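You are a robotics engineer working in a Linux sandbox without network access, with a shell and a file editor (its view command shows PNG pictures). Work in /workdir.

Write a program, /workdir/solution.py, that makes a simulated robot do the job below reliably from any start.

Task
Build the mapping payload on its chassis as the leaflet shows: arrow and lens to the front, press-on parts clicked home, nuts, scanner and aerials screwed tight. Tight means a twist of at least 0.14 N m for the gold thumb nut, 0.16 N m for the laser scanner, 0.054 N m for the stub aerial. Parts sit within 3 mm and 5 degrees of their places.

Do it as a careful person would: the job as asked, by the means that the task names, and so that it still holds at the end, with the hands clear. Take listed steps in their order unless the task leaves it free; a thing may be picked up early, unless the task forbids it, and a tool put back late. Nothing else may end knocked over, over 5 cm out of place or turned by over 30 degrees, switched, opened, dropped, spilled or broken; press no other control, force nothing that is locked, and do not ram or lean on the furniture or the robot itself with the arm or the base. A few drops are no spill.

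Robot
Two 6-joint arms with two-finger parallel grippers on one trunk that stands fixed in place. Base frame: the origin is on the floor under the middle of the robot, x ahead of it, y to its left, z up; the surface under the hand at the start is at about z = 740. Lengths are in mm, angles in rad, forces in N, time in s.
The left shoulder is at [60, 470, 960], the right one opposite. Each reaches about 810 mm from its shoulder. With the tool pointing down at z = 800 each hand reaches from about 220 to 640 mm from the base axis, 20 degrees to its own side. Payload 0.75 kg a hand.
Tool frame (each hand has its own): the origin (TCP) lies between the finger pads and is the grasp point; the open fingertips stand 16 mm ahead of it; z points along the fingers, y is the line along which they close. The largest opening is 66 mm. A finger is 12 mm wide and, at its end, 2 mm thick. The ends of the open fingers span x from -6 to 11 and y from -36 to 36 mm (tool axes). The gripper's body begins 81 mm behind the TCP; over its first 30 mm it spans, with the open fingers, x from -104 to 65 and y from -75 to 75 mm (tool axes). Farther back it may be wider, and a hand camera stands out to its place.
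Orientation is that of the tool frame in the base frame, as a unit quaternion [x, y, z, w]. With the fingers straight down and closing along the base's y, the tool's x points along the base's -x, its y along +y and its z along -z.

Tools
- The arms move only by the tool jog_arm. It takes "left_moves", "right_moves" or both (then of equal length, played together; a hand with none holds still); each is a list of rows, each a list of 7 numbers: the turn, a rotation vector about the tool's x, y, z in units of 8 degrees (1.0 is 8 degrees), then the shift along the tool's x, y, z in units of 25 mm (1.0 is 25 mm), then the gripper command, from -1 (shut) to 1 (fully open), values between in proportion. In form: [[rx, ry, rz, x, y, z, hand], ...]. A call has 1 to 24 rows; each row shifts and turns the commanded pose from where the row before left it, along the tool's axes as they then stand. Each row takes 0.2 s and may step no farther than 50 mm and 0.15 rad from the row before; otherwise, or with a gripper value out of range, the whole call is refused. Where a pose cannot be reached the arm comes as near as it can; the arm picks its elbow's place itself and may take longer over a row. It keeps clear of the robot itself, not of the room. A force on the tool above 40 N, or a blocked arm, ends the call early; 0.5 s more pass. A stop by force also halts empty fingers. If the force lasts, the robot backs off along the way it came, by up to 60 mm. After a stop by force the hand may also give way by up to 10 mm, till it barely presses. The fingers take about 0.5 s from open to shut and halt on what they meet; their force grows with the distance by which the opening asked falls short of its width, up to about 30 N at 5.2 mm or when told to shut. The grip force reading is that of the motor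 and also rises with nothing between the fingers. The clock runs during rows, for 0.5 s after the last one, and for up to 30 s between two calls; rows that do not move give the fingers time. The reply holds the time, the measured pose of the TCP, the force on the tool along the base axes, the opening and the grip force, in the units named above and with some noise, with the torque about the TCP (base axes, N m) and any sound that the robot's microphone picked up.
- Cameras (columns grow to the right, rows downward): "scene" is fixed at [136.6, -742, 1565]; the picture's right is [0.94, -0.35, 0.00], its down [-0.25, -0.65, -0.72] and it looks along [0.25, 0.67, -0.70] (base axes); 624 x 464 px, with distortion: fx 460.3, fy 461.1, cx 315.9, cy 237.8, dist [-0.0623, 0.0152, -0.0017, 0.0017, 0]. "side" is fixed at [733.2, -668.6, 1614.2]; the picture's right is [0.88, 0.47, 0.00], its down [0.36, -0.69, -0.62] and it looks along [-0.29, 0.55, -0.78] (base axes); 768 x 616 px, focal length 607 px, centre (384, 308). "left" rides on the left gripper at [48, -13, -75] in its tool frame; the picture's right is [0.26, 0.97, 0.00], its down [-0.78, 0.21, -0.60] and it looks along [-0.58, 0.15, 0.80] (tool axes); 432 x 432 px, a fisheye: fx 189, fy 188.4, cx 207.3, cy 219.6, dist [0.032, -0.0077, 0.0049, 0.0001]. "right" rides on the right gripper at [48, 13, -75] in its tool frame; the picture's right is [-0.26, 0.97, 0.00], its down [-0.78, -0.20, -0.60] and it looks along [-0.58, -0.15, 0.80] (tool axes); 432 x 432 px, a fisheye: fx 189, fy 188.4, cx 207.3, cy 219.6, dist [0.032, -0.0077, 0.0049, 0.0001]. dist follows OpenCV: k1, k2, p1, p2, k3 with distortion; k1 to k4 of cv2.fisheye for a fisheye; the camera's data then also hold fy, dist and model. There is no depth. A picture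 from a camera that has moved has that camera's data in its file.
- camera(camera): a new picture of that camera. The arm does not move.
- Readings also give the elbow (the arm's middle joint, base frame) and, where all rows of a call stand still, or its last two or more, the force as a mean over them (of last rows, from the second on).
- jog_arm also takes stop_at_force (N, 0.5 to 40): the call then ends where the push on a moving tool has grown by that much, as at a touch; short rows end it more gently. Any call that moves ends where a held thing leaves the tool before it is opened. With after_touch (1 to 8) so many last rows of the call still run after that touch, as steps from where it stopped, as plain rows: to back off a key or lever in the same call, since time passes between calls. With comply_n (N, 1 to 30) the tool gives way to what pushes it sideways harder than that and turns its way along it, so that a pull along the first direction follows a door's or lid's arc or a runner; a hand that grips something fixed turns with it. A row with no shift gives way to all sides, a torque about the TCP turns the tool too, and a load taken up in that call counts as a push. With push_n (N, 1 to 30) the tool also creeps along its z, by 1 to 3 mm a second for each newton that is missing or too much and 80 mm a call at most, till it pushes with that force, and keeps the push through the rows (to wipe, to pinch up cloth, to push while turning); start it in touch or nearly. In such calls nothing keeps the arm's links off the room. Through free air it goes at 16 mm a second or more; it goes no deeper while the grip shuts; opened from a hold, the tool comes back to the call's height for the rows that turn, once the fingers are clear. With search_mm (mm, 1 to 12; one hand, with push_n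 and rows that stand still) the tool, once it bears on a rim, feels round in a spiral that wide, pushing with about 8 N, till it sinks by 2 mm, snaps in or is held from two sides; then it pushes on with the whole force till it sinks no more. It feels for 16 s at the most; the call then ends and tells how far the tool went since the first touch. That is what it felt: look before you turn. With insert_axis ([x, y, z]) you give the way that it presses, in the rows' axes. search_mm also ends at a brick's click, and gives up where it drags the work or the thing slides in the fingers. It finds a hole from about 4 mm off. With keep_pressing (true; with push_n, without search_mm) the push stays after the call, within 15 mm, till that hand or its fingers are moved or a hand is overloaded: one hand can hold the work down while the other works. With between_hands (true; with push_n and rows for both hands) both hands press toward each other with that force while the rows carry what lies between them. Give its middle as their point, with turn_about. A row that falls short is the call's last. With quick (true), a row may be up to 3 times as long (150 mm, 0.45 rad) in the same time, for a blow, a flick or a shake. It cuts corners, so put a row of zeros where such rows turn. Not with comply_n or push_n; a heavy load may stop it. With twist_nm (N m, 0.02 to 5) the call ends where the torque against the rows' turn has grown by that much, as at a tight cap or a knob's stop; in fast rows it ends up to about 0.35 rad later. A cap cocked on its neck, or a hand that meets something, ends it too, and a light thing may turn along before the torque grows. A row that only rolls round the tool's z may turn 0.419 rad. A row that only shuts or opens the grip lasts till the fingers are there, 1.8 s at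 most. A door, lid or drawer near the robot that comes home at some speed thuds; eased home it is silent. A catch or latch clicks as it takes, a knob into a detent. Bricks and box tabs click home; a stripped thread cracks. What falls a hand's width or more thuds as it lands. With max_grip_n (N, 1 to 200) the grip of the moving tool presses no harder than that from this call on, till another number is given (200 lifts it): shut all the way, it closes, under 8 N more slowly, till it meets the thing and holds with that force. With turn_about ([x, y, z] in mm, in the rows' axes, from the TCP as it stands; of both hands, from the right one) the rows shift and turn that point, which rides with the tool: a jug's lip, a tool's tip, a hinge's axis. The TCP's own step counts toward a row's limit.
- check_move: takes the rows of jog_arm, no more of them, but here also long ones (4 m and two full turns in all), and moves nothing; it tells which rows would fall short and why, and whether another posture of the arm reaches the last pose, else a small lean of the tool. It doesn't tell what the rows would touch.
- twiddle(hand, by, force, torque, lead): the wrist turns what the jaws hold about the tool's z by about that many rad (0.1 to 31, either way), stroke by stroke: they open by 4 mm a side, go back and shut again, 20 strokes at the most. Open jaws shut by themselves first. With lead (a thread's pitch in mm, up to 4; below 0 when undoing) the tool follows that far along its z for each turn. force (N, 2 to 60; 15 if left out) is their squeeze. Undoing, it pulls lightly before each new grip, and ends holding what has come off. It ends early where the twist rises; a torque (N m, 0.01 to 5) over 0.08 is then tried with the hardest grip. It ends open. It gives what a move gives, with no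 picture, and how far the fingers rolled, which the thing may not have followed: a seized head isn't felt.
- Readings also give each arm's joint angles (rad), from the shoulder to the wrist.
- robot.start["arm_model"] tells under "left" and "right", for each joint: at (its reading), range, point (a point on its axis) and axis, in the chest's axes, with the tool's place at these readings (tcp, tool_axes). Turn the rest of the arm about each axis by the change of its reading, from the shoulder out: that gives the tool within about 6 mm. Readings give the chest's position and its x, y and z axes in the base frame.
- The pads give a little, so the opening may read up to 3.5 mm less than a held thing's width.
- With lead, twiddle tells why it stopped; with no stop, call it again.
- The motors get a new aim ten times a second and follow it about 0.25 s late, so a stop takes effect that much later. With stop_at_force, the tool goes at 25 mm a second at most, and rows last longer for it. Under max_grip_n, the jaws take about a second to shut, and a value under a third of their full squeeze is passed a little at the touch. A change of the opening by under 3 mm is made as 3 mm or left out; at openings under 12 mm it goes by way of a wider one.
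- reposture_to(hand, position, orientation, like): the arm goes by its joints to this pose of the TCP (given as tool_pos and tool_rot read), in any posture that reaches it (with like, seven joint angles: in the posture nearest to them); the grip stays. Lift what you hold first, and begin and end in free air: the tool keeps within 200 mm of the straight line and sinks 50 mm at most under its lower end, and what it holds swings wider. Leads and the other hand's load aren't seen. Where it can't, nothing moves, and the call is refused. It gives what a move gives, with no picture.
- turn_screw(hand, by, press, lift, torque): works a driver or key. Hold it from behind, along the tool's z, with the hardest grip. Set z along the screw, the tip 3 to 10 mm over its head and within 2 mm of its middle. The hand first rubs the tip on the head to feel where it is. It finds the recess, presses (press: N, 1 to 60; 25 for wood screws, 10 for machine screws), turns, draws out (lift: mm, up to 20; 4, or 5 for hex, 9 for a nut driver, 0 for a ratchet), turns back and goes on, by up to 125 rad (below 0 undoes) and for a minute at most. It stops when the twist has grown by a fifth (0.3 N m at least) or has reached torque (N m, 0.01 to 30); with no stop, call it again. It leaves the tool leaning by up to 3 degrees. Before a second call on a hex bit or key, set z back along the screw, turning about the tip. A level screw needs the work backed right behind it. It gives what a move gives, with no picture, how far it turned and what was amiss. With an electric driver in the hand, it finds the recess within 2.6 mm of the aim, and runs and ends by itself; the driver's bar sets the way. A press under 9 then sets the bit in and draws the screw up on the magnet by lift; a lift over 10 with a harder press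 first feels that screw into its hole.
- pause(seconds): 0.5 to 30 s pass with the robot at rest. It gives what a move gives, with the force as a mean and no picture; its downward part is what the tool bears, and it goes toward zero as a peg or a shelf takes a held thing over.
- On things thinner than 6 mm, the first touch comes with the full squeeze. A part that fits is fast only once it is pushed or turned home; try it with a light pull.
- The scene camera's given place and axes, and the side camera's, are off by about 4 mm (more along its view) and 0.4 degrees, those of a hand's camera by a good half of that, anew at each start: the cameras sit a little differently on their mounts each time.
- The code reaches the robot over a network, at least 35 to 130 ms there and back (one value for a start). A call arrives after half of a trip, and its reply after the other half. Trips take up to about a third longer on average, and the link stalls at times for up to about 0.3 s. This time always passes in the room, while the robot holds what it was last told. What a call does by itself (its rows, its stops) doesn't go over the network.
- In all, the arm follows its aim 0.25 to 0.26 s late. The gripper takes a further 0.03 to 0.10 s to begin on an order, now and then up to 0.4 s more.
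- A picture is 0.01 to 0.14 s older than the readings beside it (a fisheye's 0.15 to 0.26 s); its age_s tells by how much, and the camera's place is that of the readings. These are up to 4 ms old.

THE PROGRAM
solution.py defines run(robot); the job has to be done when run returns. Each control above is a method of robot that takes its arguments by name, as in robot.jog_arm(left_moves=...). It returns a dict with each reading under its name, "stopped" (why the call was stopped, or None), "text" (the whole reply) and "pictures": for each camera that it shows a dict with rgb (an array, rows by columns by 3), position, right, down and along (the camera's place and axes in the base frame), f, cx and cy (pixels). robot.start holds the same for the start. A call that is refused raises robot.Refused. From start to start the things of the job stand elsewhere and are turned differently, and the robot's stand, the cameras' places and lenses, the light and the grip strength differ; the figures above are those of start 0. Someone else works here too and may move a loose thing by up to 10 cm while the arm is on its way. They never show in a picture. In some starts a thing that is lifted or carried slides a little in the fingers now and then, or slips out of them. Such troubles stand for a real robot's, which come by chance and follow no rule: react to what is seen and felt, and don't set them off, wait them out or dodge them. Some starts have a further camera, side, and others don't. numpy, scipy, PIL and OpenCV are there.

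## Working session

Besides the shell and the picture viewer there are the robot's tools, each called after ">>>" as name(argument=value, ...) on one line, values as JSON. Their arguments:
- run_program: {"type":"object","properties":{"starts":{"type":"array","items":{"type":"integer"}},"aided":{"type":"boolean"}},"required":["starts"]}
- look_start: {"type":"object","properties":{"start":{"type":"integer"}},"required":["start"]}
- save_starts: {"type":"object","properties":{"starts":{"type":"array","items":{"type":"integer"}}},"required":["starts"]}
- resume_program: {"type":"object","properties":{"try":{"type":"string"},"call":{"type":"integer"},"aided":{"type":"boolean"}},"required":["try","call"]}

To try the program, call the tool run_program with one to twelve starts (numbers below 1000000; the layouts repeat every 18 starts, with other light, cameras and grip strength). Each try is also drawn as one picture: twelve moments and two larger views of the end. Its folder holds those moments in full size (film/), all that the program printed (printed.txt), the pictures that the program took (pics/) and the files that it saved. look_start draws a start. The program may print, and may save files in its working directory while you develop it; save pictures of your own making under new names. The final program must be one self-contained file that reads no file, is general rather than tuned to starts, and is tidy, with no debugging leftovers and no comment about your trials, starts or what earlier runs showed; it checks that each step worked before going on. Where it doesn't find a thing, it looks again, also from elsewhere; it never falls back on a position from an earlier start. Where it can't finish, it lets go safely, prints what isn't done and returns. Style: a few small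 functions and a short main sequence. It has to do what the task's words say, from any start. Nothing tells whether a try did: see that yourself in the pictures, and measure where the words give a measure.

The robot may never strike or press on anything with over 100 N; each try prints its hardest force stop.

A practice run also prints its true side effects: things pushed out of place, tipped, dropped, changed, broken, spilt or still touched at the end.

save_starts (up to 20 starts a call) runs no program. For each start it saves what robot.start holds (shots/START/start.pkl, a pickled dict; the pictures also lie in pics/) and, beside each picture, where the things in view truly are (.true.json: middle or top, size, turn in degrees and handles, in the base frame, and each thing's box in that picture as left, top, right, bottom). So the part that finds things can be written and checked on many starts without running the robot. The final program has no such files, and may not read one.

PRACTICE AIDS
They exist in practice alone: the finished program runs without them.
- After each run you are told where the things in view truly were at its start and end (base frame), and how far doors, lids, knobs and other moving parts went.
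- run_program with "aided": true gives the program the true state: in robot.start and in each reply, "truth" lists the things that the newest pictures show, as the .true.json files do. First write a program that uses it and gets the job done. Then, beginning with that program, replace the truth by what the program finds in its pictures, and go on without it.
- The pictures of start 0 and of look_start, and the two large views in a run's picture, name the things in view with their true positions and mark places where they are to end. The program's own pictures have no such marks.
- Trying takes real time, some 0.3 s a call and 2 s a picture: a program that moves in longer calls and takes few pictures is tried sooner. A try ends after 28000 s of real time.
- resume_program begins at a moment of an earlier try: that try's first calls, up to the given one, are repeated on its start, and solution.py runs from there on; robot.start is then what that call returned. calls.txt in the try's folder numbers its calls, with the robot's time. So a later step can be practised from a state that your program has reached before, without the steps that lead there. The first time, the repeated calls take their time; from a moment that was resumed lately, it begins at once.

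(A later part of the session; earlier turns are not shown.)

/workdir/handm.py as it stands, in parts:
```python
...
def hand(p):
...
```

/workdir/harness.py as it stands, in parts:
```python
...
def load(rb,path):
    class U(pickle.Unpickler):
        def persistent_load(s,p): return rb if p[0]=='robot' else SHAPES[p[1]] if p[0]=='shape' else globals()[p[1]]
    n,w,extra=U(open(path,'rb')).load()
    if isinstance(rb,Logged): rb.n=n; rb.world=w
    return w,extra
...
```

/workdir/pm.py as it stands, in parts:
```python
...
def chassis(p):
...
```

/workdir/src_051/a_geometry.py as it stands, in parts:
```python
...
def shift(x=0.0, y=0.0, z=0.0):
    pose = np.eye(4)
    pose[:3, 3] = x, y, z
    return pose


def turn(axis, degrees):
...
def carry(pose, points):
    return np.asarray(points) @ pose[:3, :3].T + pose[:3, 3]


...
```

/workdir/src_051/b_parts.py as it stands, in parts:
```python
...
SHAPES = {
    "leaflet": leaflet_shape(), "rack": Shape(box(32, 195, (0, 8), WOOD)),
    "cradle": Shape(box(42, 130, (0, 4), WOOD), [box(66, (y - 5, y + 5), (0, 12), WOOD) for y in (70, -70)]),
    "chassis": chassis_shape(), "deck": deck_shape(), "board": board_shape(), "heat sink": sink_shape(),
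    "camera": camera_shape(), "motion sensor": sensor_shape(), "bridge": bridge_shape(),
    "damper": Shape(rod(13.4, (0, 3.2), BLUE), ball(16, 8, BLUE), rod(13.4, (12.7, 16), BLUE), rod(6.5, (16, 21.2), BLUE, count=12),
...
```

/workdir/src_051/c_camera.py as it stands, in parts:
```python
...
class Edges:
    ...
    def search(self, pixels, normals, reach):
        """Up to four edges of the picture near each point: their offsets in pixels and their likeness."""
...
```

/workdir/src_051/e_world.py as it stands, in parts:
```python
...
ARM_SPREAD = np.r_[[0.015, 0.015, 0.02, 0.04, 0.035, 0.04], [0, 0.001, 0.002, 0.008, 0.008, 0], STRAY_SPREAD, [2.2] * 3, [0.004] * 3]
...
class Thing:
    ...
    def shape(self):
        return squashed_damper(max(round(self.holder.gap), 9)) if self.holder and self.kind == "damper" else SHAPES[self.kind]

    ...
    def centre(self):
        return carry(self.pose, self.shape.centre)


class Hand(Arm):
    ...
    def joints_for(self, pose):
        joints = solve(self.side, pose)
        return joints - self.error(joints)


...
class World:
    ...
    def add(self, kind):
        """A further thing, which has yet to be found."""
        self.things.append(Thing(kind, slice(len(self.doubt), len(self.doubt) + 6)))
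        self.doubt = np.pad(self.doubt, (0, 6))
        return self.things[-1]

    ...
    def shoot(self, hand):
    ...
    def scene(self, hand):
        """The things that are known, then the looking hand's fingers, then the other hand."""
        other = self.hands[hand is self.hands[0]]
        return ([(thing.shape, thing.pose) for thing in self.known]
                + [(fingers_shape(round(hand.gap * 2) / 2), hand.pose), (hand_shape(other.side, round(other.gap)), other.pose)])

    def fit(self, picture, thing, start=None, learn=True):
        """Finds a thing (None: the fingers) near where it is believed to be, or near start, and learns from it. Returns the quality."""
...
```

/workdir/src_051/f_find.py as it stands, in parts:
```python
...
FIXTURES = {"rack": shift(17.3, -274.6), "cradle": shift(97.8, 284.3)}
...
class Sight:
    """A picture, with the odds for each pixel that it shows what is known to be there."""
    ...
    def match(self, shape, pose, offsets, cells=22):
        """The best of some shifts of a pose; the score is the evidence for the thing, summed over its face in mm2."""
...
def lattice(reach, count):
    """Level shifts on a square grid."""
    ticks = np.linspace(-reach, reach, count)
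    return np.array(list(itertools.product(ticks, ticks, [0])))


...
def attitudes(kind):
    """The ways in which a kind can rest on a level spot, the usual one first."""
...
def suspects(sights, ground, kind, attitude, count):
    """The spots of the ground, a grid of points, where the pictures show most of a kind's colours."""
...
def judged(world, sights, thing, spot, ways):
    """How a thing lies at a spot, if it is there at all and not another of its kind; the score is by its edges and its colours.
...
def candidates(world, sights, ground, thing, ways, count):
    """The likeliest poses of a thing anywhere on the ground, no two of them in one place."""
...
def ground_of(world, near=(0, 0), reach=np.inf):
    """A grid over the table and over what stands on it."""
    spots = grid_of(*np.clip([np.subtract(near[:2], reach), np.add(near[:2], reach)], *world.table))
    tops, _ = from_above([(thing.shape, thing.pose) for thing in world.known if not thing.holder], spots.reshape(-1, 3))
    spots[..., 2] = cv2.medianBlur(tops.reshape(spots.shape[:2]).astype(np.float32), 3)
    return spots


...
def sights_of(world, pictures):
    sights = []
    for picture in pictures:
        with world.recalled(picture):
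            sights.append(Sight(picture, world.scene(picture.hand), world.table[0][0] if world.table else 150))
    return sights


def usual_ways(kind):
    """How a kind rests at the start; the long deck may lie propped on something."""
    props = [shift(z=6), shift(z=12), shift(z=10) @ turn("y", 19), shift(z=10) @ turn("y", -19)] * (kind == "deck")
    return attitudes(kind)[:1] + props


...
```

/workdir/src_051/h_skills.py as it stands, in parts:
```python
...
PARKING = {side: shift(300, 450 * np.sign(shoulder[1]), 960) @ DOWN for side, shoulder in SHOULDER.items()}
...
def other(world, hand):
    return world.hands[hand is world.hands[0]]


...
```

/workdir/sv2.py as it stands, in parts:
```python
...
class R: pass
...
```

```bash
cd /workdir && cat src/e_world.py | sed -n 1,282p; cat sv2.py | head -40; sed -n 1,94p src/f_find.py
```

```text
# ----------------------------------------------------------------------------
# What the robot believes: one Kalman filter over the arms' errors and all poses
# ----------------------------------------------------------------------------

OFFSETS, GIVE, STRAY, CAMERA = slice(0, 6), slice(6, 12), slice(12, 18), slice(18, 24)
STRAY_SPREAD = np.array([0.001, 0.0012, 0.0015, 0.003, 0.003, 0.003])
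ARM_SPREAD = np.r_[[0.015, 0.015, 0.02, 0.04, 0.035, 0.04], [0, 0.001, 0.002, 0.008, 0.008, 0], STRAY_SPREAD, [2.2] * 3, [0.004] * 3]
CHANCE = np.random.default_rng(1).normal(size=(1500, 6))


def spread(across, height, tilt, yaw):
    """The covariance of a pose from its errors in mm and degrees."""
    return np.diag([across, across, height, *np.radians([tilt, tilt, yaw])]) ** 2


def both(rotation):
    return np.kron(np.eye(2), rotation[:3, :3])


def lever(arm):
    """Carries a small motion from one point of a body to another, arm away."""
    out = np.eye(6)
    out[:3, 3:] = np.cross(np.eye(3), arm).T
    return out


class Thing:
    """Something on the table, or in a hand; then its place is kept in the tool frame."""

    def __init__(self, kind, slot):
        self.kind, self.place, self.slot = kind, shift(400, 0, TABLE_Z), slot
        self.holder, self.lost, self.setbacks, self.turns = None, True, 0, 0.0

    @property
    def shape(self):
        return squashed_damper(max(round(self.holder.gap), 9)) if self.holder and self.kind == "damper" else SHAPES[self.kind]

    @property
    def pose(self):
        return self.holder.pose @ self.place if self.holder else self.place

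    @property
    def centre(self):
        return carry(self.pose, self.shape.centre)


class Hand(Arm):
    """An arm with what the pictures have shown of its errors."""

    def __init__(self, robot, side, slot):
        self.slot, self.errors, self.load = slot, np.zeros(24), None
        super().__init__(robot, side)
        self.seen_at = self.joints.copy()

    def error(self, joints):
        return self.errors[OFFSETS] + self.errors[GIVE] * weight_torques(self.side, joints) + self.errors[STRAY]

    def read(self, reply):
        super().read(reply)
        self.known = None

    def send(self, aims, **options):
        gap = self.gap
        super().send(aims, **options)
        if self.load and self.gap < min(1.5, gap / 2):
            thing = self.load
            thing.place, thing.holder, thing.lost, self.load = thing.pose, None, True, None
            raise Setback(f"the {thing.kind} slipped out of the fingers")

    @property
    def true_joints(self):
        return self.joints + self.error(self.joints)

    @property
    def pose(self):
        if self.known is None:
            self.known = tool_pose(self.side, self.true_joints)
        return self.known

    def joints_for(self, pose):
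        joints = solve(self.side, pose)
        return joints - self.error(joints)


def located(picture, scene, index, doubt):
    """Fits a thing of the scene to the picture within its doubt: pose, quality, and the weighted edge equations."""
    shape, guess = scene[index]
    edges = Edges(picture, scene, index, 120)
    if len(edges.points) < 10:
        return guess, 0.0, None, None
    points, _, normals, gain = edges.placed(guess)
    slope = np.c_[gain, np.cross(points - guess[:3, 3], gain)]
    blur = np.sqrt(((slope @ doubt) * slope).sum(1).mean())
    starts = [guess]
    if blur > 2:
        steps = CHANCE[:int(min(40 * blur ** 2, 1500))] @ np.linalg.cholesky(doubt).T
        moved = points[:, None] + steps[:, :3] + np.cross(steps[:, 3:], (points - guess[:3, 3])[:, None])
        pixels = picture.project(moved)
        rises = sum(picture.colours(pixels, image) * normals[:, None, k:k + 1] for k, image in enumerate(picture.slopes))
        starts += [nudged(guess, steps[k]) for k in np.argsort(-edges.likeness(rises).mean(0))[:3]]
    fits = [settled(picture, scene, index, start, doubt, blur > 1) for start in starts]
    return max(fits, key=lambda fit: fit[1])


def settled(picture, scene, index, pose, doubt, wide):
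    shape, guess = scene[index]
    pull, scene = np.linalg.inv(doubt), list(scene)
    for reach, widths in [(6, (3, 2, 1.4)), (3, (1.4, 1, 0.7)), (2, (0.7, 0.6))][0 if wide else 1:]:
        scene[index] = shape, pose
        edges = Edges(picture, scene, index, int(np.clip(6 * shape.radius, 150, 450)))
        if len(edges.points) < 10:
            return pose, 0.0, None, None
        points, pixels, normals, gain = edges.placed(pose)
        places, weights = edges.search(pixels, normals, reach)
        slope, step = np.c_[gain, np.cross(points - pose[:3, 3], gain)], np.zeros(6)
        for width in np.repeat(widths, 2):
            offsets, trust = matched(places, weights, slope @ step, width)
            weight = trust / (width ** 2 + (0.25 * norm(gain)) ** 2) / 3
            firm = (slope.T * weight) @ slope
            step = np.linalg.solve(firm + pull, (slope.T * weight) @ offsets + pull @ difference(pose, guess))
        pose = nudged(pose, step)
    return pose, trust.mean(), firm, (slope.T * weight) @ (offsets - slope @ step)


class World:
    def __init__(self, robot):
        self.robot, self.things, self.built, self.table = robot, [], [], None
        self.hands = [Hand(robot, side, slice(24 * i, 24 * i + 24)) for i, side in enumerate(SHOULDER)]
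        self.doubt = np.diag(np.tile(ARM_SPREAD, 2) ** 2 + 1e-14)
        self.chassis, self.whims = self.add("chassis"), np.random.default_rng(2)

    def add(self, kind):
        """A further thing, which has yet to be found."""
        self.things.append(Thing(kind, slice(len(self.doubt), len(self.doubt) + 6)))
        self.doubt = np.pad(self.doubt, (0, 6))
        return self.things[-1]

    def reset(self, thing, pose, doubt, holder=None):
        """Starts anew with a thing at this pose in the base frame, on its own or held."""
        frame = inverse(holder.pose) if holder else np.eye(4)
        thing.place, thing.holder, thing.lost = frame @ pose, holder, False
        self.doubt[thing.slot], self.doubt[:, thing.slot] = 0, 0
        self.doubt[thing.slot, thing.slot] = both(frame) @ doubt @ both(frame).T

    def attach(self, thing, base, seat, doubt):
        """Fixes a thing at its seat on another, so that what is seen of one tells of both."""
        self.reset(thing, base.pose @ seat, doubt)
        link = lever(thing.pose[:3, 3] - base.pose[:3, 3])
        shared = link @ self.doubt[base.slot]
        self.doubt[thing.slot] += shared
        self.doubt[:, thing.slot] += shared.T
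        self.doubt[thing.slot, thing.slot] += shared[:, base.slot] @ link.T

    def loosen(self, thing, slide, swivel):
        """Allows for a held part having slid (mm) and swivelled (degrees) between the pads."""
        link = lever(thing.place[:3, 3] - PAD)
        self.doubt[thing.slot, thing.slot] += link @ np.diag([slide, 0.1 * slide, slide, *np.radians(swivel * np.array([0.25, 1, 0.25]))]) ** 2 @ link.T

    def hand_slope(self, hand, point):
        """How a point that rides on a hand moves with the filter's state."""
        slope = np.zeros((6, len(self.doubt)))
        joints = jacobian(hand.side, hand.true_joints, point)
        slope[:, hand.slot][:, :18] = np.c_[joints, joints * weight_torques(hand.side, hand.joints), joints]
        return slope

    def thing_slope(self, thing):
        slope = self.hand_slope(thing.holder, thing.pose[:3, 3]) if thing.holder else np.zeros((6, len(self.doubt)))
        slope[:, thing.slot] = both(thing.holder.pose) if thing.holder else np.eye(6)
        return slope

    def camera_slope(self, hand, point):
        slope = self.hand_slope(hand, point)
        slope[:, hand.slot][:, CAMERA] = lever(point - self.camera_pose(hand)[:3, 3]) @ both(hand.pose)
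        return slope

    @staticmethod
    def camera_pose(hand):
        return hand.pose @ nudged(MOUNT[hand.side], hand.errors[CAMERA])

    def forget_stray(self):
        """The play in the joints is drawn anew as they move."""
        for hand in self.hands:
            kept = np.exp(-np.abs(hand.joints - hand.seen_at).max() / 0.3 - 0.01)
            slots = np.arange(len(self.doubt))[hand.slot][STRAY]
            self.doubt[slots] *= kept
            self.doubt[:, slots] *= kept
            self.doubt[slots, slots] += (1 - kept ** 2) * STRAY_SPREAD ** 2
            hand.errors[STRAY] *= kept
            hand.seen_at, hand.known = hand.joints.copy(), None

    def shoot(self, hand):
        reply = self.robot.camera(camera=hand.side)
        picture = Picture(reply["pictures"][hand.side])
        hand.listen(reply)
        hand.joints = solve(hand.side, picture.pose @ inverse(MOUNT[hand.side]))
        self.forget_stray()
        picture.hand, picture.pose = hand, self.camera_pose(hand)
        picture.balance(self.scene(hand))
        picture.moment = [(each.joints.copy(), each.gap) for each in self.hands]
        return picture

    @contextlib.contextmanager
    def recalled(self, picture):
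        """For a while, the hands are thought to be where they were when a picture was taken."""
        def place(moment):
            for hand, (joints, gap) in zip(self.hands, moment):
                hand.joints, hand.gap = joints, gap
            self.forget_stray()

        now = [(hand.joints, hand.gap) for hand in self.hands]
        place(picture.moment)
        picture.pose = self.camera_pose(picture.hand)
        yield
        place(now)

    @property
    def clicks(self):
        """The parts that have snapped home since the step began, less those that popped out."""
        return sum(hand.clicks for hand in self.hands)

    @property
    def known(self):
        return [thing for thing in self.things if not thing.lost]

    def scene(self, hand):
        """The things that are known, then the looking hand's fingers, then the other hand."""
        other = self.hands[hand is self.hands[0]]
        return ([(thing.shape, thing.pose) for thing in self.known]
                + [(fingers_shape(round(hand.gap * 2) / 2), hand.pose), (hand_shape(other.side, round(other.gap)), other.pose)])

    def fit(self, picture, thing, start=None, learn=True):
        """Finds a thing (None: the fingers) near where it is believed to be, or near start, and learns from it. Returns the quality."""
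        if thing and thing.lost:
            return 0.0
        hand, scene = picture.hand, self.scene(picture.hand)
        picture.pose = self.camera_pose(hand)
        index = self.known.index(thing) if thing else len(scene) - 2
        shape, pose = scene[index]
        slope = (self.thing_slope(thing) if thing else self.hand_slope(hand, pose[:3, 3])) - self.camera_slope(hand, pose[:3, 3])
        sight = carry(pose, shape.centre) - picture.pose[:3, 3]
        floor = spread(0.12, 0.12, 9 / shape.radius, 7 / shape.radius)
        floor[:3, :3] += np.outer(sight, sight) * ((0.1 + 0.001 * norm(sight)) / shape.radius) ** 2
        if start is None:
            found = located(picture, scene, index, slope @ self.doubt @ slope.T + floor)
        else:
            scene[index] = shape, start
            found = located(picture, scene, index, spread(7, 7, 2.5, 3))
        fitted, quality, firm, rest = found
        if not learn or quality < (0.18 if thing and thing.holder else 0.3):
            return quality
        sizes, axes = np.linalg.eigh(firm + 1e-6 * np.eye(6))
        root = (axes * np.sqrt(sizes)).T
        self.update(root @ slope, root @ difference(pose, fitted) + axes.T @ rest / np.sqrt(sizes), np.eye(6) + root @ floor @ root.T)
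        return quality

    def fit_load(self, picture, thing):
        """Fits a held part, far from its last place in the fingers if it suits the picture better there."""
        self.loosen(thing, 0.8, 2)
        kept, near = self.doubt.copy(), self.fit(picture, thing, learn=False)
        self.loosen(thing, 4, 12)
        far = self.fit(picture, thing, learn=False)
        note(self, "load", near, far)
        if far < near + 0.06:
            self.doubt = kept
        return self.fit(picture, thing)

    def update(self, slope, miss, noise):
        """A Kalman step; a measure far from what was expected counts for less."""
        expected = slope @ self.doubt @ slope.T
        surprise = miss @ np.linalg.solve(expected + noise, miss)
        self.surprise = surprise  # dev
        gain = np.linalg.solve(expected + noise * max(1, surprise / 12), slope @ self.doubt).T
        change = gain @ miss
        self.doubt -= gain @ slope @ self.doubt
        self.doubt = (self.doubt + self.doubt.T) / 2
        for hand in self.hands:
            hand.errors += change[hand.slot]
            hand.known = None
        for thing in self.things:
            thing.place = nudged(thing.place, change[thing.slot])


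from dev import *
from t3 import truth_of
from sv import ortho, raw_pose
class R: pass
def surveyed(run):
    run=sorted(glob.glob('/workdir/runs/%s'%run))[0]; log=readlog(run); cams={r['n']:r['reply']['pictures'] for r in log if r['what']=='camera'}
    if os.path.exists(run+'/ck_survey.pkl'):
        w,ex=load(R(),run+'/ck_survey.pkl'); lst=ex['pics']
    else:
        w,ex=load(R(),run+'/ck_step0.pkl'); n0=pickle.load(open(run+'/log.pkl','rb')) and [r['n'] for r in log if r['what']=='note' and r['text'].startswith('found')][0]
        w.things=[w.chassis]; w.doubt=w.doubt[:54,:54].copy(); w.table=None; lst=[]
        for h in w.hands:
            for n in [n for n in cams if n<=n0 and h.side in cams[n]][-7:]:
                j=solve(h.side,Picture(cams[n][h.side]).pose@inverse(MOUNT[h.side]))
                lst.append((h.side,[(j,66) if x is h else (x.joints_for(PARKING[x.side]),66) for x in w.hands],n))
    pics=[]
    for side,moment,n in lst:
        h=[h for h in w.hands if h.side==side][0]; p=Picture(cams[n][side]); p.hand=h; p.moment=moment; p.shot=n; j=moment[w.hands.index(h)][0]
        p.tool=tool_pose(side,j+h.error(j)-h.errors[STRAY]); p.pose=p.tool@nudged(MOUNT[side],h.errors[CAMERA]); pics.append(p)
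        with w.recalled(p): p.balance(w.scene(h))
    return w,pics
MARK={11:[(324,-157),(634,-204)],13:[(623,-80),(370,-558)],16:[(281,-182),(399,-30)],17:[(418,-33),(308,-368)],0:[(316,-276),(369,-225)],1:[(297,-103),(626,-228)],2:[(330,-86),(318,-495)],3:[(462,-185),(477,45)],4:[(360,-155),(288,-203)],6:[(476,-443),(601,-79)],7:[(264,-170),(336,-352)],12:[(662,-156),(645,-76)],14:[(443,-230),(437,-186)],15:[(572,-120),(576,-409)],5:[(568,29),(564,-318)],10:[(698,-331),(610,-390)],8:[(600,20),(276,-32)],9:[(384,32),(303,-114)]}
def judge(w,truth):
    out=[]
    for x in w.things:
        c=[T for k,T in truth if k==x.kind]; sh=x.shape; bad='LOST' if x.lost else ''
        if c:
            T=min(c,key=lambda T:norm(carry(T,sh.centre)-x.centre)); d=x.centre-carry(T,sh.centre); yaw=wrapped(np.degrees(difference(T,x.pose)[5]),SYMMETRY.get(x.kind,360) or (360 if x.kind=='damper' else 1))
            if norm(d)>14 or abs(wrapped(yaw,180))>12: bad+='!!%s%.0f'%(d.round().astype(int),yaw)
        if x.kind=='leaflet': bad+=str(x.pose[:2,3].round().astype(int))+'%.0f'%heading(x.pose[:3,0])
        if bad: out.append(x.kind[:4]+' '+bad)
    return '; '.join(out)
def drawn(w,pics):
    im,_=ortho(w,pics,step=1.8); px=lambda P:np.c_[(680-P[:,1])/1.8,(880-P[:,0])/1.8].astype(np.int32)
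    for x in w.known:
        h=cv2.convexHull(px(carry(x.pose,x.shape.points))); cv2.polylines(im,[h],True,(0,0,255)); cv2.putText(im,x.kind[:3],tuple(int(v) for v in h[0,0]),0,.35,(255,0,0))
    return im
if __name__=='__main__':
  for run in sys.argv[1:]:
    w,pics=surveyed(run); t0=time.time(); s=int(run.split('start')[1]); truth=[truth_pose(t) for t in truth_of(s%18)]
# ----------------------------------------------------------------------------
# Finding things: a shape is drawn in many poses and compared with the picture
# ----------------------------------------------------------------------------

Find = collections.namedtuple("Find", "score pose")
SURE = 0.38
MIRRORING = ("nut",)  # A flat metal top shows the lamps instead of its colour in some views.
FIXTURES = {"rack": shift(17.3, -274.6), "cradle": shift(97.8, 284.3)}
STOCK = [["leaflet", "bridge", "deck", "scanner"],
         ["board", "heat sink", "fan", "drive", "motion sensor", "camera"] + ["aerial"] * 2 + ["damper"] * 4 + ["nut"] * 2 + ["marker"] * 2]


def density(colours, paints, shade):
    """The odds of colours (points by anything by 3) for lit paints as against any colour, allowing for shade and gleam."""
    tone = paints[:, :3]
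    scatter = (shade ** 2 * tone[:, :, None] * tone[:, None] + (70 * paints[:, 3, None, None]) ** 2
               + (3.5 + 0.025 * norm(tone))[:, None, None] ** 2 * np.eye(3))
    root = np.linalg.cholesky(np.linalg.inv(scatter))
    misses = (colours - tone[:, None]).astype(np.float32) @ root.astype(np.float32)
    gleam = (150 * paints[:, 3:, None] * root.sum(1, keepdims=True)).astype(np.float32)
    plain, gleaming = ((1 + (each ** 2).sum(-1) / 6) ** -4.5 for each in (misses, misses - gleam))
    return np.linalg.det(root)[:, None].astype(np.float32) * (2.4e5 * plain + 0.6e5 * gleaming)


def evidence(own, explained):
    """What a colour tells for a new thing, from its odds for that thing and for what is known."""
    return np.log((0.75 * own + 0.25 + 0.01 * explained) / (1 + 0.1 * explained))


class Sight:
    """A picture, with the odds for each pixel that it shows what is known to be there."""

    def __init__(self, picture, scene, edge=150):
        self.picture = picture
        self.pixels, self.rays = picture.grid(3)
        _, thing, _, _, paint = cast(scene[-2:] + [off_table(edge)], picture.pose[:3, 3], self.rays)
        hidden = (thing >= 0) | (paint[:, 3] >= 1) | ~picture.shows(self.pixels, 6).ravel()
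        table = density(picture.even.reshape(1, -1, 3), np.array([[*(0.95 * np.array(TABLE[:3])), 0.08]]), 0.2)
        self.layers = np.dstack([table.reshape(picture.rgb.shape[:2]), ~self.enlarged(hidden)]).astype(np.float32)
        self.explain(scene[:-2])

    def enlarged(self, mask):
        mask = mask.reshape(self.pixels.shape[:2]).astype(np.uint8)
        return cv2.dilate(cv2.resize(mask, self.picture.rgb.shape[1::-1], interpolation=cv2.INTER_NEAREST), np.ones((5, 5))) > 0

    def explain(self, scene, hiding=False):
        """Allows for the colours of further things, and for what they may be hiding."""
        _, thing, _, _, paint = cast(scene, self.picture.pose[:3, 3], self.rays)
        for each in np.unique(paint[thing >= 0], axis=0):
            mask = self.enlarged((thing >= 0) & (paint == each).all(1))
            odds = density(self.picture.even[mask][None], each[None] * [0.9, 0.9, 0.9, 1], 0.3)[0]
            self.layers[mask, 0] = np.maximum(self.layers[mask, 0], 6 * odds + (3000 if tuple(each) == PRINT else 10))
        if hiding:
            self.layers[self.enlarged(thing >= 0), 1] = 0

    def read(self, points):
        """At each point: the colour, the odds that it is explained, and whether it is open to view."""
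        pixels = self.picture.project(points)
        explained, open_to_view = np.moveaxis(self.picture.colours(pixels, self.layers), -1, 0)
        return self.picture.colours(pixels, self.picture.even), explained, open_to_view

    def worth(self, points):
        """How well points can be seen: the more the nearer and the steeper."""
        sight = self.picture.pose[:3, 3] - points
        return self.read(points)[2] * (300 * sight[..., 2] / (sight ** 2).sum(-1)) ** 2

    def match(self, shape, pose, offsets, cells=22):
        """The best of some shifts of a pose; the score is the evidence for the thing, summed over its face in mm2."""
        eye = self.picture.pose[:3, 3]
        ahead = unit(carry(pose, shape.centre) - eye)
        across = unit(np.cross(ahead, pose[:3, np.argmax(shape.high - shape.low)] + 0.01))
        axes = np.array([across, np.cross(ahead, across)])
        corners = carry(pose, shape.points) - eye
        seen = corners @ axes.T / (corners @ ahead)[:, None]
        step = np.sqrt(np.ptp(seen, axis=0).prod()) / cells
        grid = np.stack(np.meshgrid(*(np.arange(a - 2 * step, b + 2.5 * step, step) for a, b in zip(seen.min(0), seen.max(0)))), -1)
        rays = unit(ahead + grid.reshape(-1, 2) @ axes)
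        depth, thing, _, normal, paint = cast([(shape, pose)], eye, rays)
        hit = thing == 0
        if not hit.any():
            return Find(-np.inf, pose)
        rim = ~hit & (cv2.dilate(hit.reshape(grid.shape[:2]).astype(np.uint8), np.ones((5, 5))).ravel() > 0)
        points = eye + np.vstack([rays[hit] * depth[hit, None], rays[rim] * depth[hit].mean()])
        colours, explained, open_to_view = self.read(points[:, None] + offsets)
        count = hit.sum()
        own = density(colours[:count], np.c_[lit(paint, normal), paint[:, 3]][hit], 0.27)
        votes = np.vstack([evidence(own, explained[:count]), np.log((1 + explained[count:]) / (6 + explained[count:]))])
        scores = (votes * open_to_view).sum(0) * (step * depth[hit].mean()) ** 2
        return Find(scores.max(), shift(*offsets[scores.argmax()]) @ pose)


def lattice(reach, count):
    """Level shifts on a square grid."""
    ticks = np.linspace(-reach, reach, count)
```

```bash
cd /workdir && ls runs/049_start306/*.pkl | xargs -n1 basename | tr '\n' ' '; ls runs/052_start414/pics/*.png | xargs -n1 basename | sort -n | head -40 | tr '\n' ' ' | sed 's/.png//g; s/_left/L/g; s/_right/R/g'; echo; cat dev.py | head -30; cat > u1.py <<'E'
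"""Offline replay of pictures of an unaided run, with a world borrowed from an aided run of the same layout."""
from sv2 import *
import json
from PIL import Image
class Fake:
    def __init__(s,run): s.run=run; s.n=None
    def camera(s,camera):
        p=glob.glob(f'{s.run}/pics/{s.n:03d}_{camera}.png')[0]; j=json.load(open(p[:-3]+'json')); j['rgb']=np.array(Image.open(p).convert('RGB'))
        return {'pictures':{camera:j}}
def shot(w,n):
    p=[p for p in glob.glob(f'{w.robot.run}/pics/{n:03d}_*.png') if 'left' in p or 'right' in p][0]
    h=w.hands['right' in p]; o=other(w,h); o.joints=o.joints_for(PARKING[o.side]); o.known=None; h.gap=66; w.robot.n=n
    return w.shoot(h)
def numbers(run): return sorted(int(os.path.basename(p).split('_')[0]) for p in glob.glob(run+'/pics/*.png') if 'left' in p or 'right' in p)
def borrowed(run,ck,count=28):
    w,ex=load(R(),ck); w.robot=Fake(run)
    for h in w.hands:
        h.errors[:]=0; w.doubt[h.slot]=0; w.doubt[:,h.slot]=0; w.doubt[h.slot,h.slot]=np.diag(ARM_SPREAD**2+1e-14); h.known=None
    things=w.things; w.things=[w.chassis]; seen=set()
    for n in [n for n in numbers(run) if n>0][:count]:
        p=shot(w,n); w.fit(p,None)
        if p.hand.side not in seen:
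            seen.add(p.hand.side); sight=Sight(p,w.scene(p.hand)[-2:]); pose=sight.match(SHAPES['chassis'],w.chassis.pose,lattice(60,21)).pose
            pose=max((sight.match(SHAPES['chassis'],pose@turn('z',y),lattice(16,9)) for y in range(-9,10,3)),key=lambda f:f.score).pose
            q=w.fit(p,w.chassis,pose)
        else: q=w.fit(p,w.chassis)
        print('%.2f'%q,end=' ')
    print()
    w.things=things
    for t in things[1:]:
        if t in w.built or t.kind in FIXTURES: pass
    return w
def tilt(T): return np.degrees(np.arccos(T[2,2].clip(-1,1)))
def lean(T): return np.degrees(np.arccos(-T[2,2]))
if __name__=='__main__':
    w=borrowed('runs/052_start414','runs/049_start306/ck_step19.pkl')
    print(w.chassis.pose[:3,3],[(t.kind,t.centre.round()) for t in w.things if t not in w.built])
    a=[t for t in w.things if t.kind=='aerial']; x=max(a,key=lambda t:t.centre[1]); x.lost=True
    for ns in ([1519,1522],[1525,1528,1531],[1534,1537]):
        sights=sights_of(w,[shot(w,n) for n in ns]); last=np.array([563,62,740.]); ways=usual_ways('aerial')+attitudes('aerial')[1:]
        t=time.time(); g=ground_of(w,last,160)
        print(ns,'suspects',suspects(sights,g,'aerial',ways[0],9).round().tolist())
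        for f in candidates(w,sights,g,x,ways,1): print('   ',round(f.score,2),carry(f.pose,x.shape.centre),tilt(f.pose).round())
        f=judged(w,sights,x,np.array([636,162,740.]),ways); print('   real',f.score,carry(f.pose,x.shape.centre),tilt(f.pose),time.time()-t)
        f=judged(w,sights,x,np.array([563,62,766.]),[shift(z=5)]+ways); print('   stud',f.score,carry(f.pose,x.shape.centre),tilt(f.pose),time.time()-t)
E
python3 u1.py 2>&1 | tail -40
```

```text
ck_end.pkl ck_step0.pkl ck_step1.pkl ck_step10.pkl ck_step11.pkl ck_step12.pkl ck_step13.pkl ck_step14.pkl ck_step15.pkl ck_step16.pkl ck_step17.pkl ck_step18.pkl ck_step2.pkl ck_step3.pkl ck_step4.pkl ck_step5.pkl ck_step6.pkl ck_step7.pkl ck_step8.pkl ck_step9.pkl log.pkl 000L 000R 000_scene 000_side 008L 012L 015L 020L 023L 027L 032L 036L 039L 043L 047L 050L 054L 058L 065R 068R 072R 076R 079R 083R 087R 092R 096R 099R 103R 106R 110R 113R 119L 123L 126L 128L 133L 136L 140L 143L 
"""Loads the source parts into one namespace for offline work."""
import os,glob,pickle,json,sys,time
os.environ['OMP_NUM_THREADS']=os.environ['OPENBLAS_NUM_THREADS']='1'
for _f in sorted(glob.glob('/workdir/src/[a-y]_*.py')): exec(compile(open(_f).read(),_f,'exec'))
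np.set_printoptions(precision=2,suppress=True,linewidth=200)
from plot import grid,panel
def overlay(pic,items,T,half,n=400,raw=False,label=''):
    """items: list of (points in base, colour)"""
    eye=pic.pose[:3,3]; z=np.array(T,float)-eye; d=norm(z); z/=d; x=np.cross(z,UP)
    if norm(x)<.2: x=-pic.pose[:3,0]-z*(z@-pic.pose[:3,0])
    x=unit(x); y=np.cross(z,x); f=n/2/half*d
    g=(np.stack(np.meshgrid(np.arange(n),np.arange(n)),-1)-n/2+.5)/f
    uv=pic.project(eye+100*(z+g[...,:1]*x+g[...,1:]*y)).astype(np.float32)
    im=cv2.remap(pic.rgb,uv,None,cv2.INTER_CUBIC); im=(255*np.clip(im/255,0,1)**.75).astype(np.uint8)[...,::-1].copy()
    for P,col in items:
        if not len(P): continue
        q=(np.asarray(P)-eye)@np.c_[x,y,z]; q=q[q[:,2]>1]; u=q[:,:2]/q[:,2:]*f+n/2-.5
        for a in u[np.abs(u).max(1)<5000]: cv2.circle(im,(int(round(a[0]*16)),int(round(a[1]*16))),12,col,-1,cv2.LINE_AA,4)
    cv2.putText(im,str(label),(3,14),0,.45,(0,255,255)); return im
def raw(pic,items=(),k=2,label=''):
    im=cv2.resize((255*np.clip(pic.rgb/255,0,1)**.75).astype(np.uint8)[...,::-1].copy(),None,fx=k,fy=k,interpolation=cv2.INTER_CUBIC)
    for P,col in items:
        if len(P):
            for a in (pic.project(np.asarray(P))+.5)*k-.5: cv2.circle(im,(int(round(a[0]*16)),int(round(a[1]*16))),12,col,-1,cv2.LINE_AA,4)
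    cv2.putText(im,str(label),(3,14),0,.45,(0,255,255)); return im
exec(compile(open('/workdir/harness.py').read(),'harness.py','exec'))
def readlog(run):
    run=run if os.path.exists(run) else sorted(glob.glob('/workdir/runs/%s*'%run))[0]
    out=[]; f=open(run+'/log.pkl','rb')
    while True:
Traceback (most recent call last):
  File "/workdir/u1.py", line 36, in <module>
    w=borrowed('runs/052_start414','runs/049_start306/ck_step19.pkl')
  File "/workdir/u1.py", line 16, in borrowed
    w,ex=load(R(),ck); w.robot=Fake(run)
         ~~~~^^^^^^^^
  File "harness.py", line 60, in load
    n,w,extra=U(open(path,'rb')).load()
                ~~~~^^^^^^^^^^^
FileNotFoundError: [Errno 2] No such file or directory: 'runs/049_start306/ck_step19.pkl'
```

```bash
cd /workdir && sed -i 's/ck_step19/ck_step17/; s/    things=w.things; w.things=\[w.chassis\]; seen=set()/    things=w.things; seen=set(); lost=[t.lost for t in things]\n    for t in things[1:]: t.lost=True/; s/^    w.things=things$/    for t,l in zip(things,lost): t.lost=l/' u1.py && python3 u1.py 2>&1 | tail -40
```

```text
0.60 0.60 0.64 0.60 0.54 0.61 0.60 0.59 0.66 0.76 0.58 0.61 0.58 0.53 0.60 0.63 0.61 0.63 0.63 0.62 0.58 0.60 0.69 0.69 0.60 0.63 0.60 0.56 
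[503.66  -2.57 739.94] [('chassis', array([503.,  -3., 788.])), ('rack', array([ 518., -277.,  744.])), ('cradle', array([604., 281., 746.])), ('leaflet', array([851., -17., 874.])), ('aerial', array([ 516., -303.,  787.])), ('aerial', array([ 516., -356.,  786.]))]
[1519, 1522] suspects [[603.0, 150.0, 740.0], [487.0, 82.0, 786.0], [583.0, 170.0, 740.0], [507.0, 122.0, 748.0], [467.0, 34.0, 766.0], [511.0, 90.0, 786.0], [495.0, 42.0, 832.0], [539.0, -34.0, 766.0], [539.0, 130.0, 748.0]]
    0.4 [523.67 107.7  772.39] 90.0
    0.4 [496.39  24.58 870.08] 180.0
   real 0.8204126011210238 [633.91 160.61 746.42] 90.18824242870652 3.2556633949279785
   stud 0.25523161358504526 [542.09  41.09 772.42] 90.18824242870652 4.203638553619385
[1525, 1528, 1531] suspects [[611.0, 142.0, 740.0], [503.0, 82.0, 805.0], [515.0, 82.0, 786.0], [467.0, -34.0, 766.0], [483.0, 74.0, 786.0], [499.0, 114.0, 766.0], [427.0, 114.0, 748.0], [447.0, -26.0, 766.0], [451.0, 46.0, 766.0]]
    0.41 [495.54  64.94 824.24] 180.0
   real 0.8051742048333593 [636.   158.52 746.42] 90.18824242870652 4.297944784164429
   stud 0.2996472621871633 [542.09  66.18 804.5 ] 0.0 5.576258420944214
[1534, 1537] suspects [[599.0, 170.0, 740.0], [459.0, 70.0, 766.0], [459.0, 14.0, 777.0], [459.0, 2.0, 774.0], [447.0, 26.0, 766.0], [599.0, 122.0, 740.0], [475.0, 50.0, 786.0], [463.0, -58.0, 766.0], [511.0, 138.0, 740.0]]
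    0.43 [471.39  44.82 772.18] 90.0
   real 0.812603604068902 [633.91 160.61 746.42] 90.18824242870652 2.0921812057495117
   stud 0.1808495642681568 [542.09  82.91 809.5 ] 0.0 2.7378451824188232
```

```bash
cd /workdir && python3 - <<'E'
import glob,re,collections,numpy as np
S=collections.defaultdict(list); F=collections.defaultdict(list)
for f in sorted(glob.glob('/workdir/runs/04[0-9]_*/notes.txt')):
    for l in open(f):
        m=re.search(r' inspect ([a-z ]+?) (-?[\d.]+)',l)
        if m: S[m.group(1)].append(float(m.group(2)))
        m=re.search(r' found ([a-z ]+?) (-?[\d.]+)',l)
        if m: F[m.group(1)].append(float(m.group(2)))
for k,v in S.items(): v=np.sort(v); print(k,len(v),'low',v[:12].round(2),'p10/50',np.percentile(v,[10,50]).round(2),'found',np.sort(F[k])[:3].round(2))
E
grep -h " search " runs/04[0-9]_*/notes.txt | awk '{print $4,$5,$6,$7}' | sort | uniq -c | sort -k2 | awk '{printf "%s ",$0; if(NR%4==0)print ""}' | head -30; grep -n -B12 -A6 "left its thread" runs/042_start74/notes.txt | cut -c1-200 | head -50; grep -n "def aerial_shape" -A8 src/b_parts.py; sed -n '/^SHAPES/,/^ASLANT/p' src/b_parts.py
```

```text
marker 176 low [-0.03  0.05  0.27  0.37  0.38  0.39  0.39  0.41  0.45  0.49  0.5   0.5 ] p10/50 [0.56 0.92] found [0.5  0.58 0.59]
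damper 246 low [-0.09 -0.09 -0.08 -0.08 -0.07 -0.05 -0.05 -0.04 -0.04 -0.03 -0.02  0.01] p10/50 [0.82 0.97] found [0.67 0.7  0.72]
deck 54 low [0.62 0.64 0.71 0.72 0.74 0.74 0.74 0.75 0.75 0.75 0.76 0.76] p10/50 [0.74 0.79] found [0.57 0.6  0.63]
board 86 low [0.24 0.32 0.56 0.57 0.57 0.57 0.57 0.58 0.58 0.6  0.6  0.61] p10/50 [0.59 1.08] found [0.83 0.85 0.88]
heat sink 57 low [-0.05  0.08  0.17  0.82  0.83  0.85  0.87  0.88  0.88  0.89  0.89  0.9 ] p10/50 [0.86 0.95] found [0.73 0.74 0.75]
fan 71 low [0.   0.94 1.11 1.23 1.23 1.23 1.24 1.25 1.25 1.26 1.26 1.26] p10/50 [1.25 1.37] found [0.91 0.98 1.02]
camera 49 low [0.88 0.9  0.93 0.95 0.95 0.95 0.95 0.96 0.96 0.96 0.97 0.97] p10/50 [0.95 0.99] found [0.76 0.84 0.88]
motion sensor 46 low [-0.02  0.79  0.8   0.8   0.81  0.81  0.82  0.82  0.82  0.83  0.84  0.84] p10/50 [0.81 0.88] found [0.78 0.81 0.82]
bridge 48 low [0.82 0.84 0.89 0.89 0.91 0.93 0.94 0.94 0.95 0.96 0.98 0.99] p10/50 [0.92 1.04] found [0.5  0.76 0.78]
nut 94 low [0.76 0.79 0.8  0.83 0.85 0.95 0.97 0.97 0.98 0.99 0.99 1.  ] p10/50 [0.99 1.1 ] found [0.61 0.63 0.7 ]
scanner 58 low [0.48 0.51 0.54 0.54 0.55 0.55 0.56 0.58 0.58 0.85 0.86 1.01] p10/50 [0.56 1.1 ] found [0.91 0.97 0.97]
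drive 45 low [0.97 0.97 0.97 0.98 0.99 1.   1.01 1.01 1.01 1.01 1.01 1.01] p10/50 [0.99 1.03] found [0.65 0.73 0.73]
aerial 100 low [0.57 0.62 0.63 0.64 0.66 0.66 0.67 0.68 0.7  0.71 0.71 0.71] p10/50 [0.71 0.77] found [0.61 0.63 0.63]
      1 aerial 160 0.78 [614.38       1 board 160 0.57 [660.47       1 board 160 0.61 [489.81       1 board 160 0.63 [400.25 
      1 board 160 0.77 [356.31       1 board 160 1.04 [353.88       1 camera 160 0.97 [       1 camera 160 1.01 [ 
      1 damper 160 0.75 [234.       1 damper 160 0.82 [332.19       1 damper 160 0.83 [       1 damper 160 0.83 [793.35 
      1 damper 160 0.85 [339.26       1 damper 160 0.88 [       1 damper 160 0.92 [647.37       1 damper 160 0.94 [223.65 
      1 damper 160 0.95 [251.79       1 damper 160 0.97 [413.01       1 damper 160 0.97 [555.22       1 damper 160 0.98 [476.07 
      1 damper 160 1.04 [216.88       1 damper 160 1.05 [227.98       1 damper 160 1.07 [352.63       1 deck 160 0.71 [321.1 
      1 deck 160 0.73 [310.       1 deck 160 0.76 [293.83       1 deck 160 0.77 [658.8       1 fan 160 1.34 [509.06 
      1 heat sink 160 0.78       2 heat sink 160 0.97       1 heat sink inf 0.89       1 marker 160 0.42 [279.7 
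      1 marker 160 0.42 [448.4       1 marker 160 0.48 [281.03       1 marker 160 0.50 [       1 marker 160 0.50 [384.02 
      1 marker 160 0.53 [276.25       1 marker 160 0.58 [278.75       1 marker 160 0.62 [       1 marker 160 0.68 [455.54 
      1 marker 160 0.83 [415.42       1 marker 160 0.90 [384.29       1 marker 160 0.93 [608.51       1 marker 160 0.96 [327.33 
      1 marker inf 0.52 [457.86       1 marker inf 0.55 [455.1       1 marker inf 0.57 [457.86       1 marker inf 0.59 [ 
      1 marker inf 0.74 [       1 marker inf 0.75 [276.25       1 marker inf 0.77 [275.19       1 marker inf 0.78 [275.19 
      1 marker inf 0.91 [       1 motion sensor 160 0.97       1 nut 160 0.75 [       1 nut 160 0.94 [ 
      1 nut 160 1.06 [       1 scanner 160 0.62 [       1 scanner 160 1.17 [       1 scanner 160 1.18 [ 
515-1123 1770s look 0.59 0.49 0.55 [-6.16  2.89 16.85] TRUE [450 -52 873] d[4 0 2] yaw 10(80) tilt 3(3) foot 846
516-1126 1775s land [ 1.83 -1.32] -0.97
517-1136 1783s sweep 1.84 (-1.7 0.5 6.5) (-1.6 0.6 6.4) (-1.0 -0.1 6.2) (-0.4 -0.6 6.2) (-0.2 -0.6 6.3) (0.3 -0.8 6.4) (0.6 -0.7 6.5) (1.1 -1.8 6.8) (1.5 -2.3 6.9) (2.8 -3.3 7.1) (3.3 -4.2 7.2) False 
518-1139 1787s load 0.50 0.50
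519-1139 1787s look 0.63 0.47 0.50 [-5.69 -0.29 16.64] TRUE [452 -54 874] d[5 0 1] yaw 10(80) tilt 3(2) foot 846
520-1142 1790s land [ 1.58 -0.76] 0.39
521-1143 1791s sweep -1.95 (-1.9 -2.6 7.9) (-1.2 -0.6 5.6) False False
522-1145 1794s sink [-0.8  -0.82  5.42] [ 5.64  7.82 17.38]
523-1146 1794s load 0.53 0.53
524-1146 1794s look 0.64 0.49 0.53 [-0.18 -0.75  5.46] TRUE [455 -50 863] d[5 0 1] yaw 10(80) tilt 0(0) foot 837
525-1148 1802s stroke 0.67 twist 0.02 -0.03 [-1.9   3.4   4.92  0.53 -0.36  0.63] [14.5 16.4  4.9] 54.40
526-1153 1813s look 0.55 0.19 0.19 [ 0.05 -0.04  4.61] TRUE [455 -46 868] d[ 5 -4 -5] yaw 131(-41) tilt 0(1) foot 842
527:1153 1813s SETBACK the scanner has left its thread 
528-1161 1831s inspect scanner 0.85 TRUE [455 -45 868] d[ 4 -1  0] yaw 131(138) tilt 0(1) foot 842
529-1167 1844s settle [-0.59 -0.76 -0.43]
530-1168 1844s at scanner right miss [-0.45 -0.63 -0.47]
531-1171 1854s stroke 1.33 twist 0.03 -0.02 [ 0.14  1.57 -1.08  0.34 -0.06  0.69] [16.5 16.6  2. ] 54.40
532-1176 1864s look 0.61 0.24 0.33 [-0.09 -0.2  11.11] TRUE [453 -50 867] d[7 0 2] yaw -107(-163) tilt 0(0) foot 841
533-1176 1864s settle [-1.89 -1.83 -0.67]
SHAPES = {
    "leaflet": leaflet_shape(), "rack": Shape(box(32, 195, (0, 8), WOOD)),
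    "cradle": Shape(box(42, 130, (0, 4), WOOD), [box(66, (y - 5, y + 5), (0, 12), WOOD) for y in (70, -70)]),
    "chassis": chassis_shape(), "deck": deck_shape(), "board": board_shape(), "heat sink": sink_shape(),
    "camera": camera_shape(), "motion sensor": sensor_shape(), "bridge": bridge_shape(),
    "damper": Shape(rod(13.4, (0, 3.2), BLUE), ball(16, 8, BLUE), rod(13.4, (12.7, 16), BLUE), rod(6.5, (16, 21.2), BLUE, count=12),
                    mark(ring(2.5, 10), 0, HOLE).at(turn("x", 180))),
    "fan": Shape(box(39.6, 39.6, (0, 9.8), BLACK), mark(ring(6.8, 16), 10.3, WHITE)),
    "nut": Shape(rod(20, (3.1, 12.3), GOLD, count=24), rod(11, (0, 3.1), GOLD), mark(ring(2.6, 10), 12.3, HOLE)),
    "scanner": Shape(rod(56, (0, 18.3), STEEL, count=36), rod(51.4, (18.3, 41.4), HOLE, count=36),
                     lathe([(27.4, 41.4), (27.4, 48.1), (24.9, 51)], SLATE, count=36)),
    "marker": Shape(ball(18, 12, PEARL), rod(9, (0, 4.5), BLACK)),
    "drive": Shape(box(11, 33.6, (0, 43.7), RED), mark(oblong((21.3, 36.7), 27.5), 5.5, WHITE).at(turn("y", -90))),
    "aerial": Shape(rod(13.5, (0, 9.2), GOLD, count=12), lathe([(6.65, 9.2), (6.65, 38.6), (5.2, 41)], BLACK, count=12),
                    lathe([(5.2, 41), (4.15, 75.4), (2.6, 77)], BLACK, count=12)),
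}


@functools.lru_cache(None)
def squashed_damper(gap):
    return Shape([solid.at(np.diag([1, min((gap + 1.3) / 16, 1), 1, 1])) for solid in SHAPES["damper"].solids])


# The turn about z after which a part looks the same again; 0 for round ones.
SYMMETRY = {"damper": 0, "nut": 0, "scanner": 0, "marker": 0, "aerial": 0, "fan": 90, "board": 180, "heat sink": 180, "bridge": 180,
            "rack": 180, "cradle": 180}

# Parts that come lying on their side: their pose over a spot of the table.
LYING = {
    "damper": shift(-8, 0, 8) @ turn("y", 90),
    "camera": shift(0, -15, 11) @ turn("x", -90),
    "drive": shift(-22, 0, 6) @ turn("y", 90),
}

# A part that has fallen on its back may rest aslant.
ASLANT = {"bridge": [shift(z=51.2) @ turn("y", 159)]}
```

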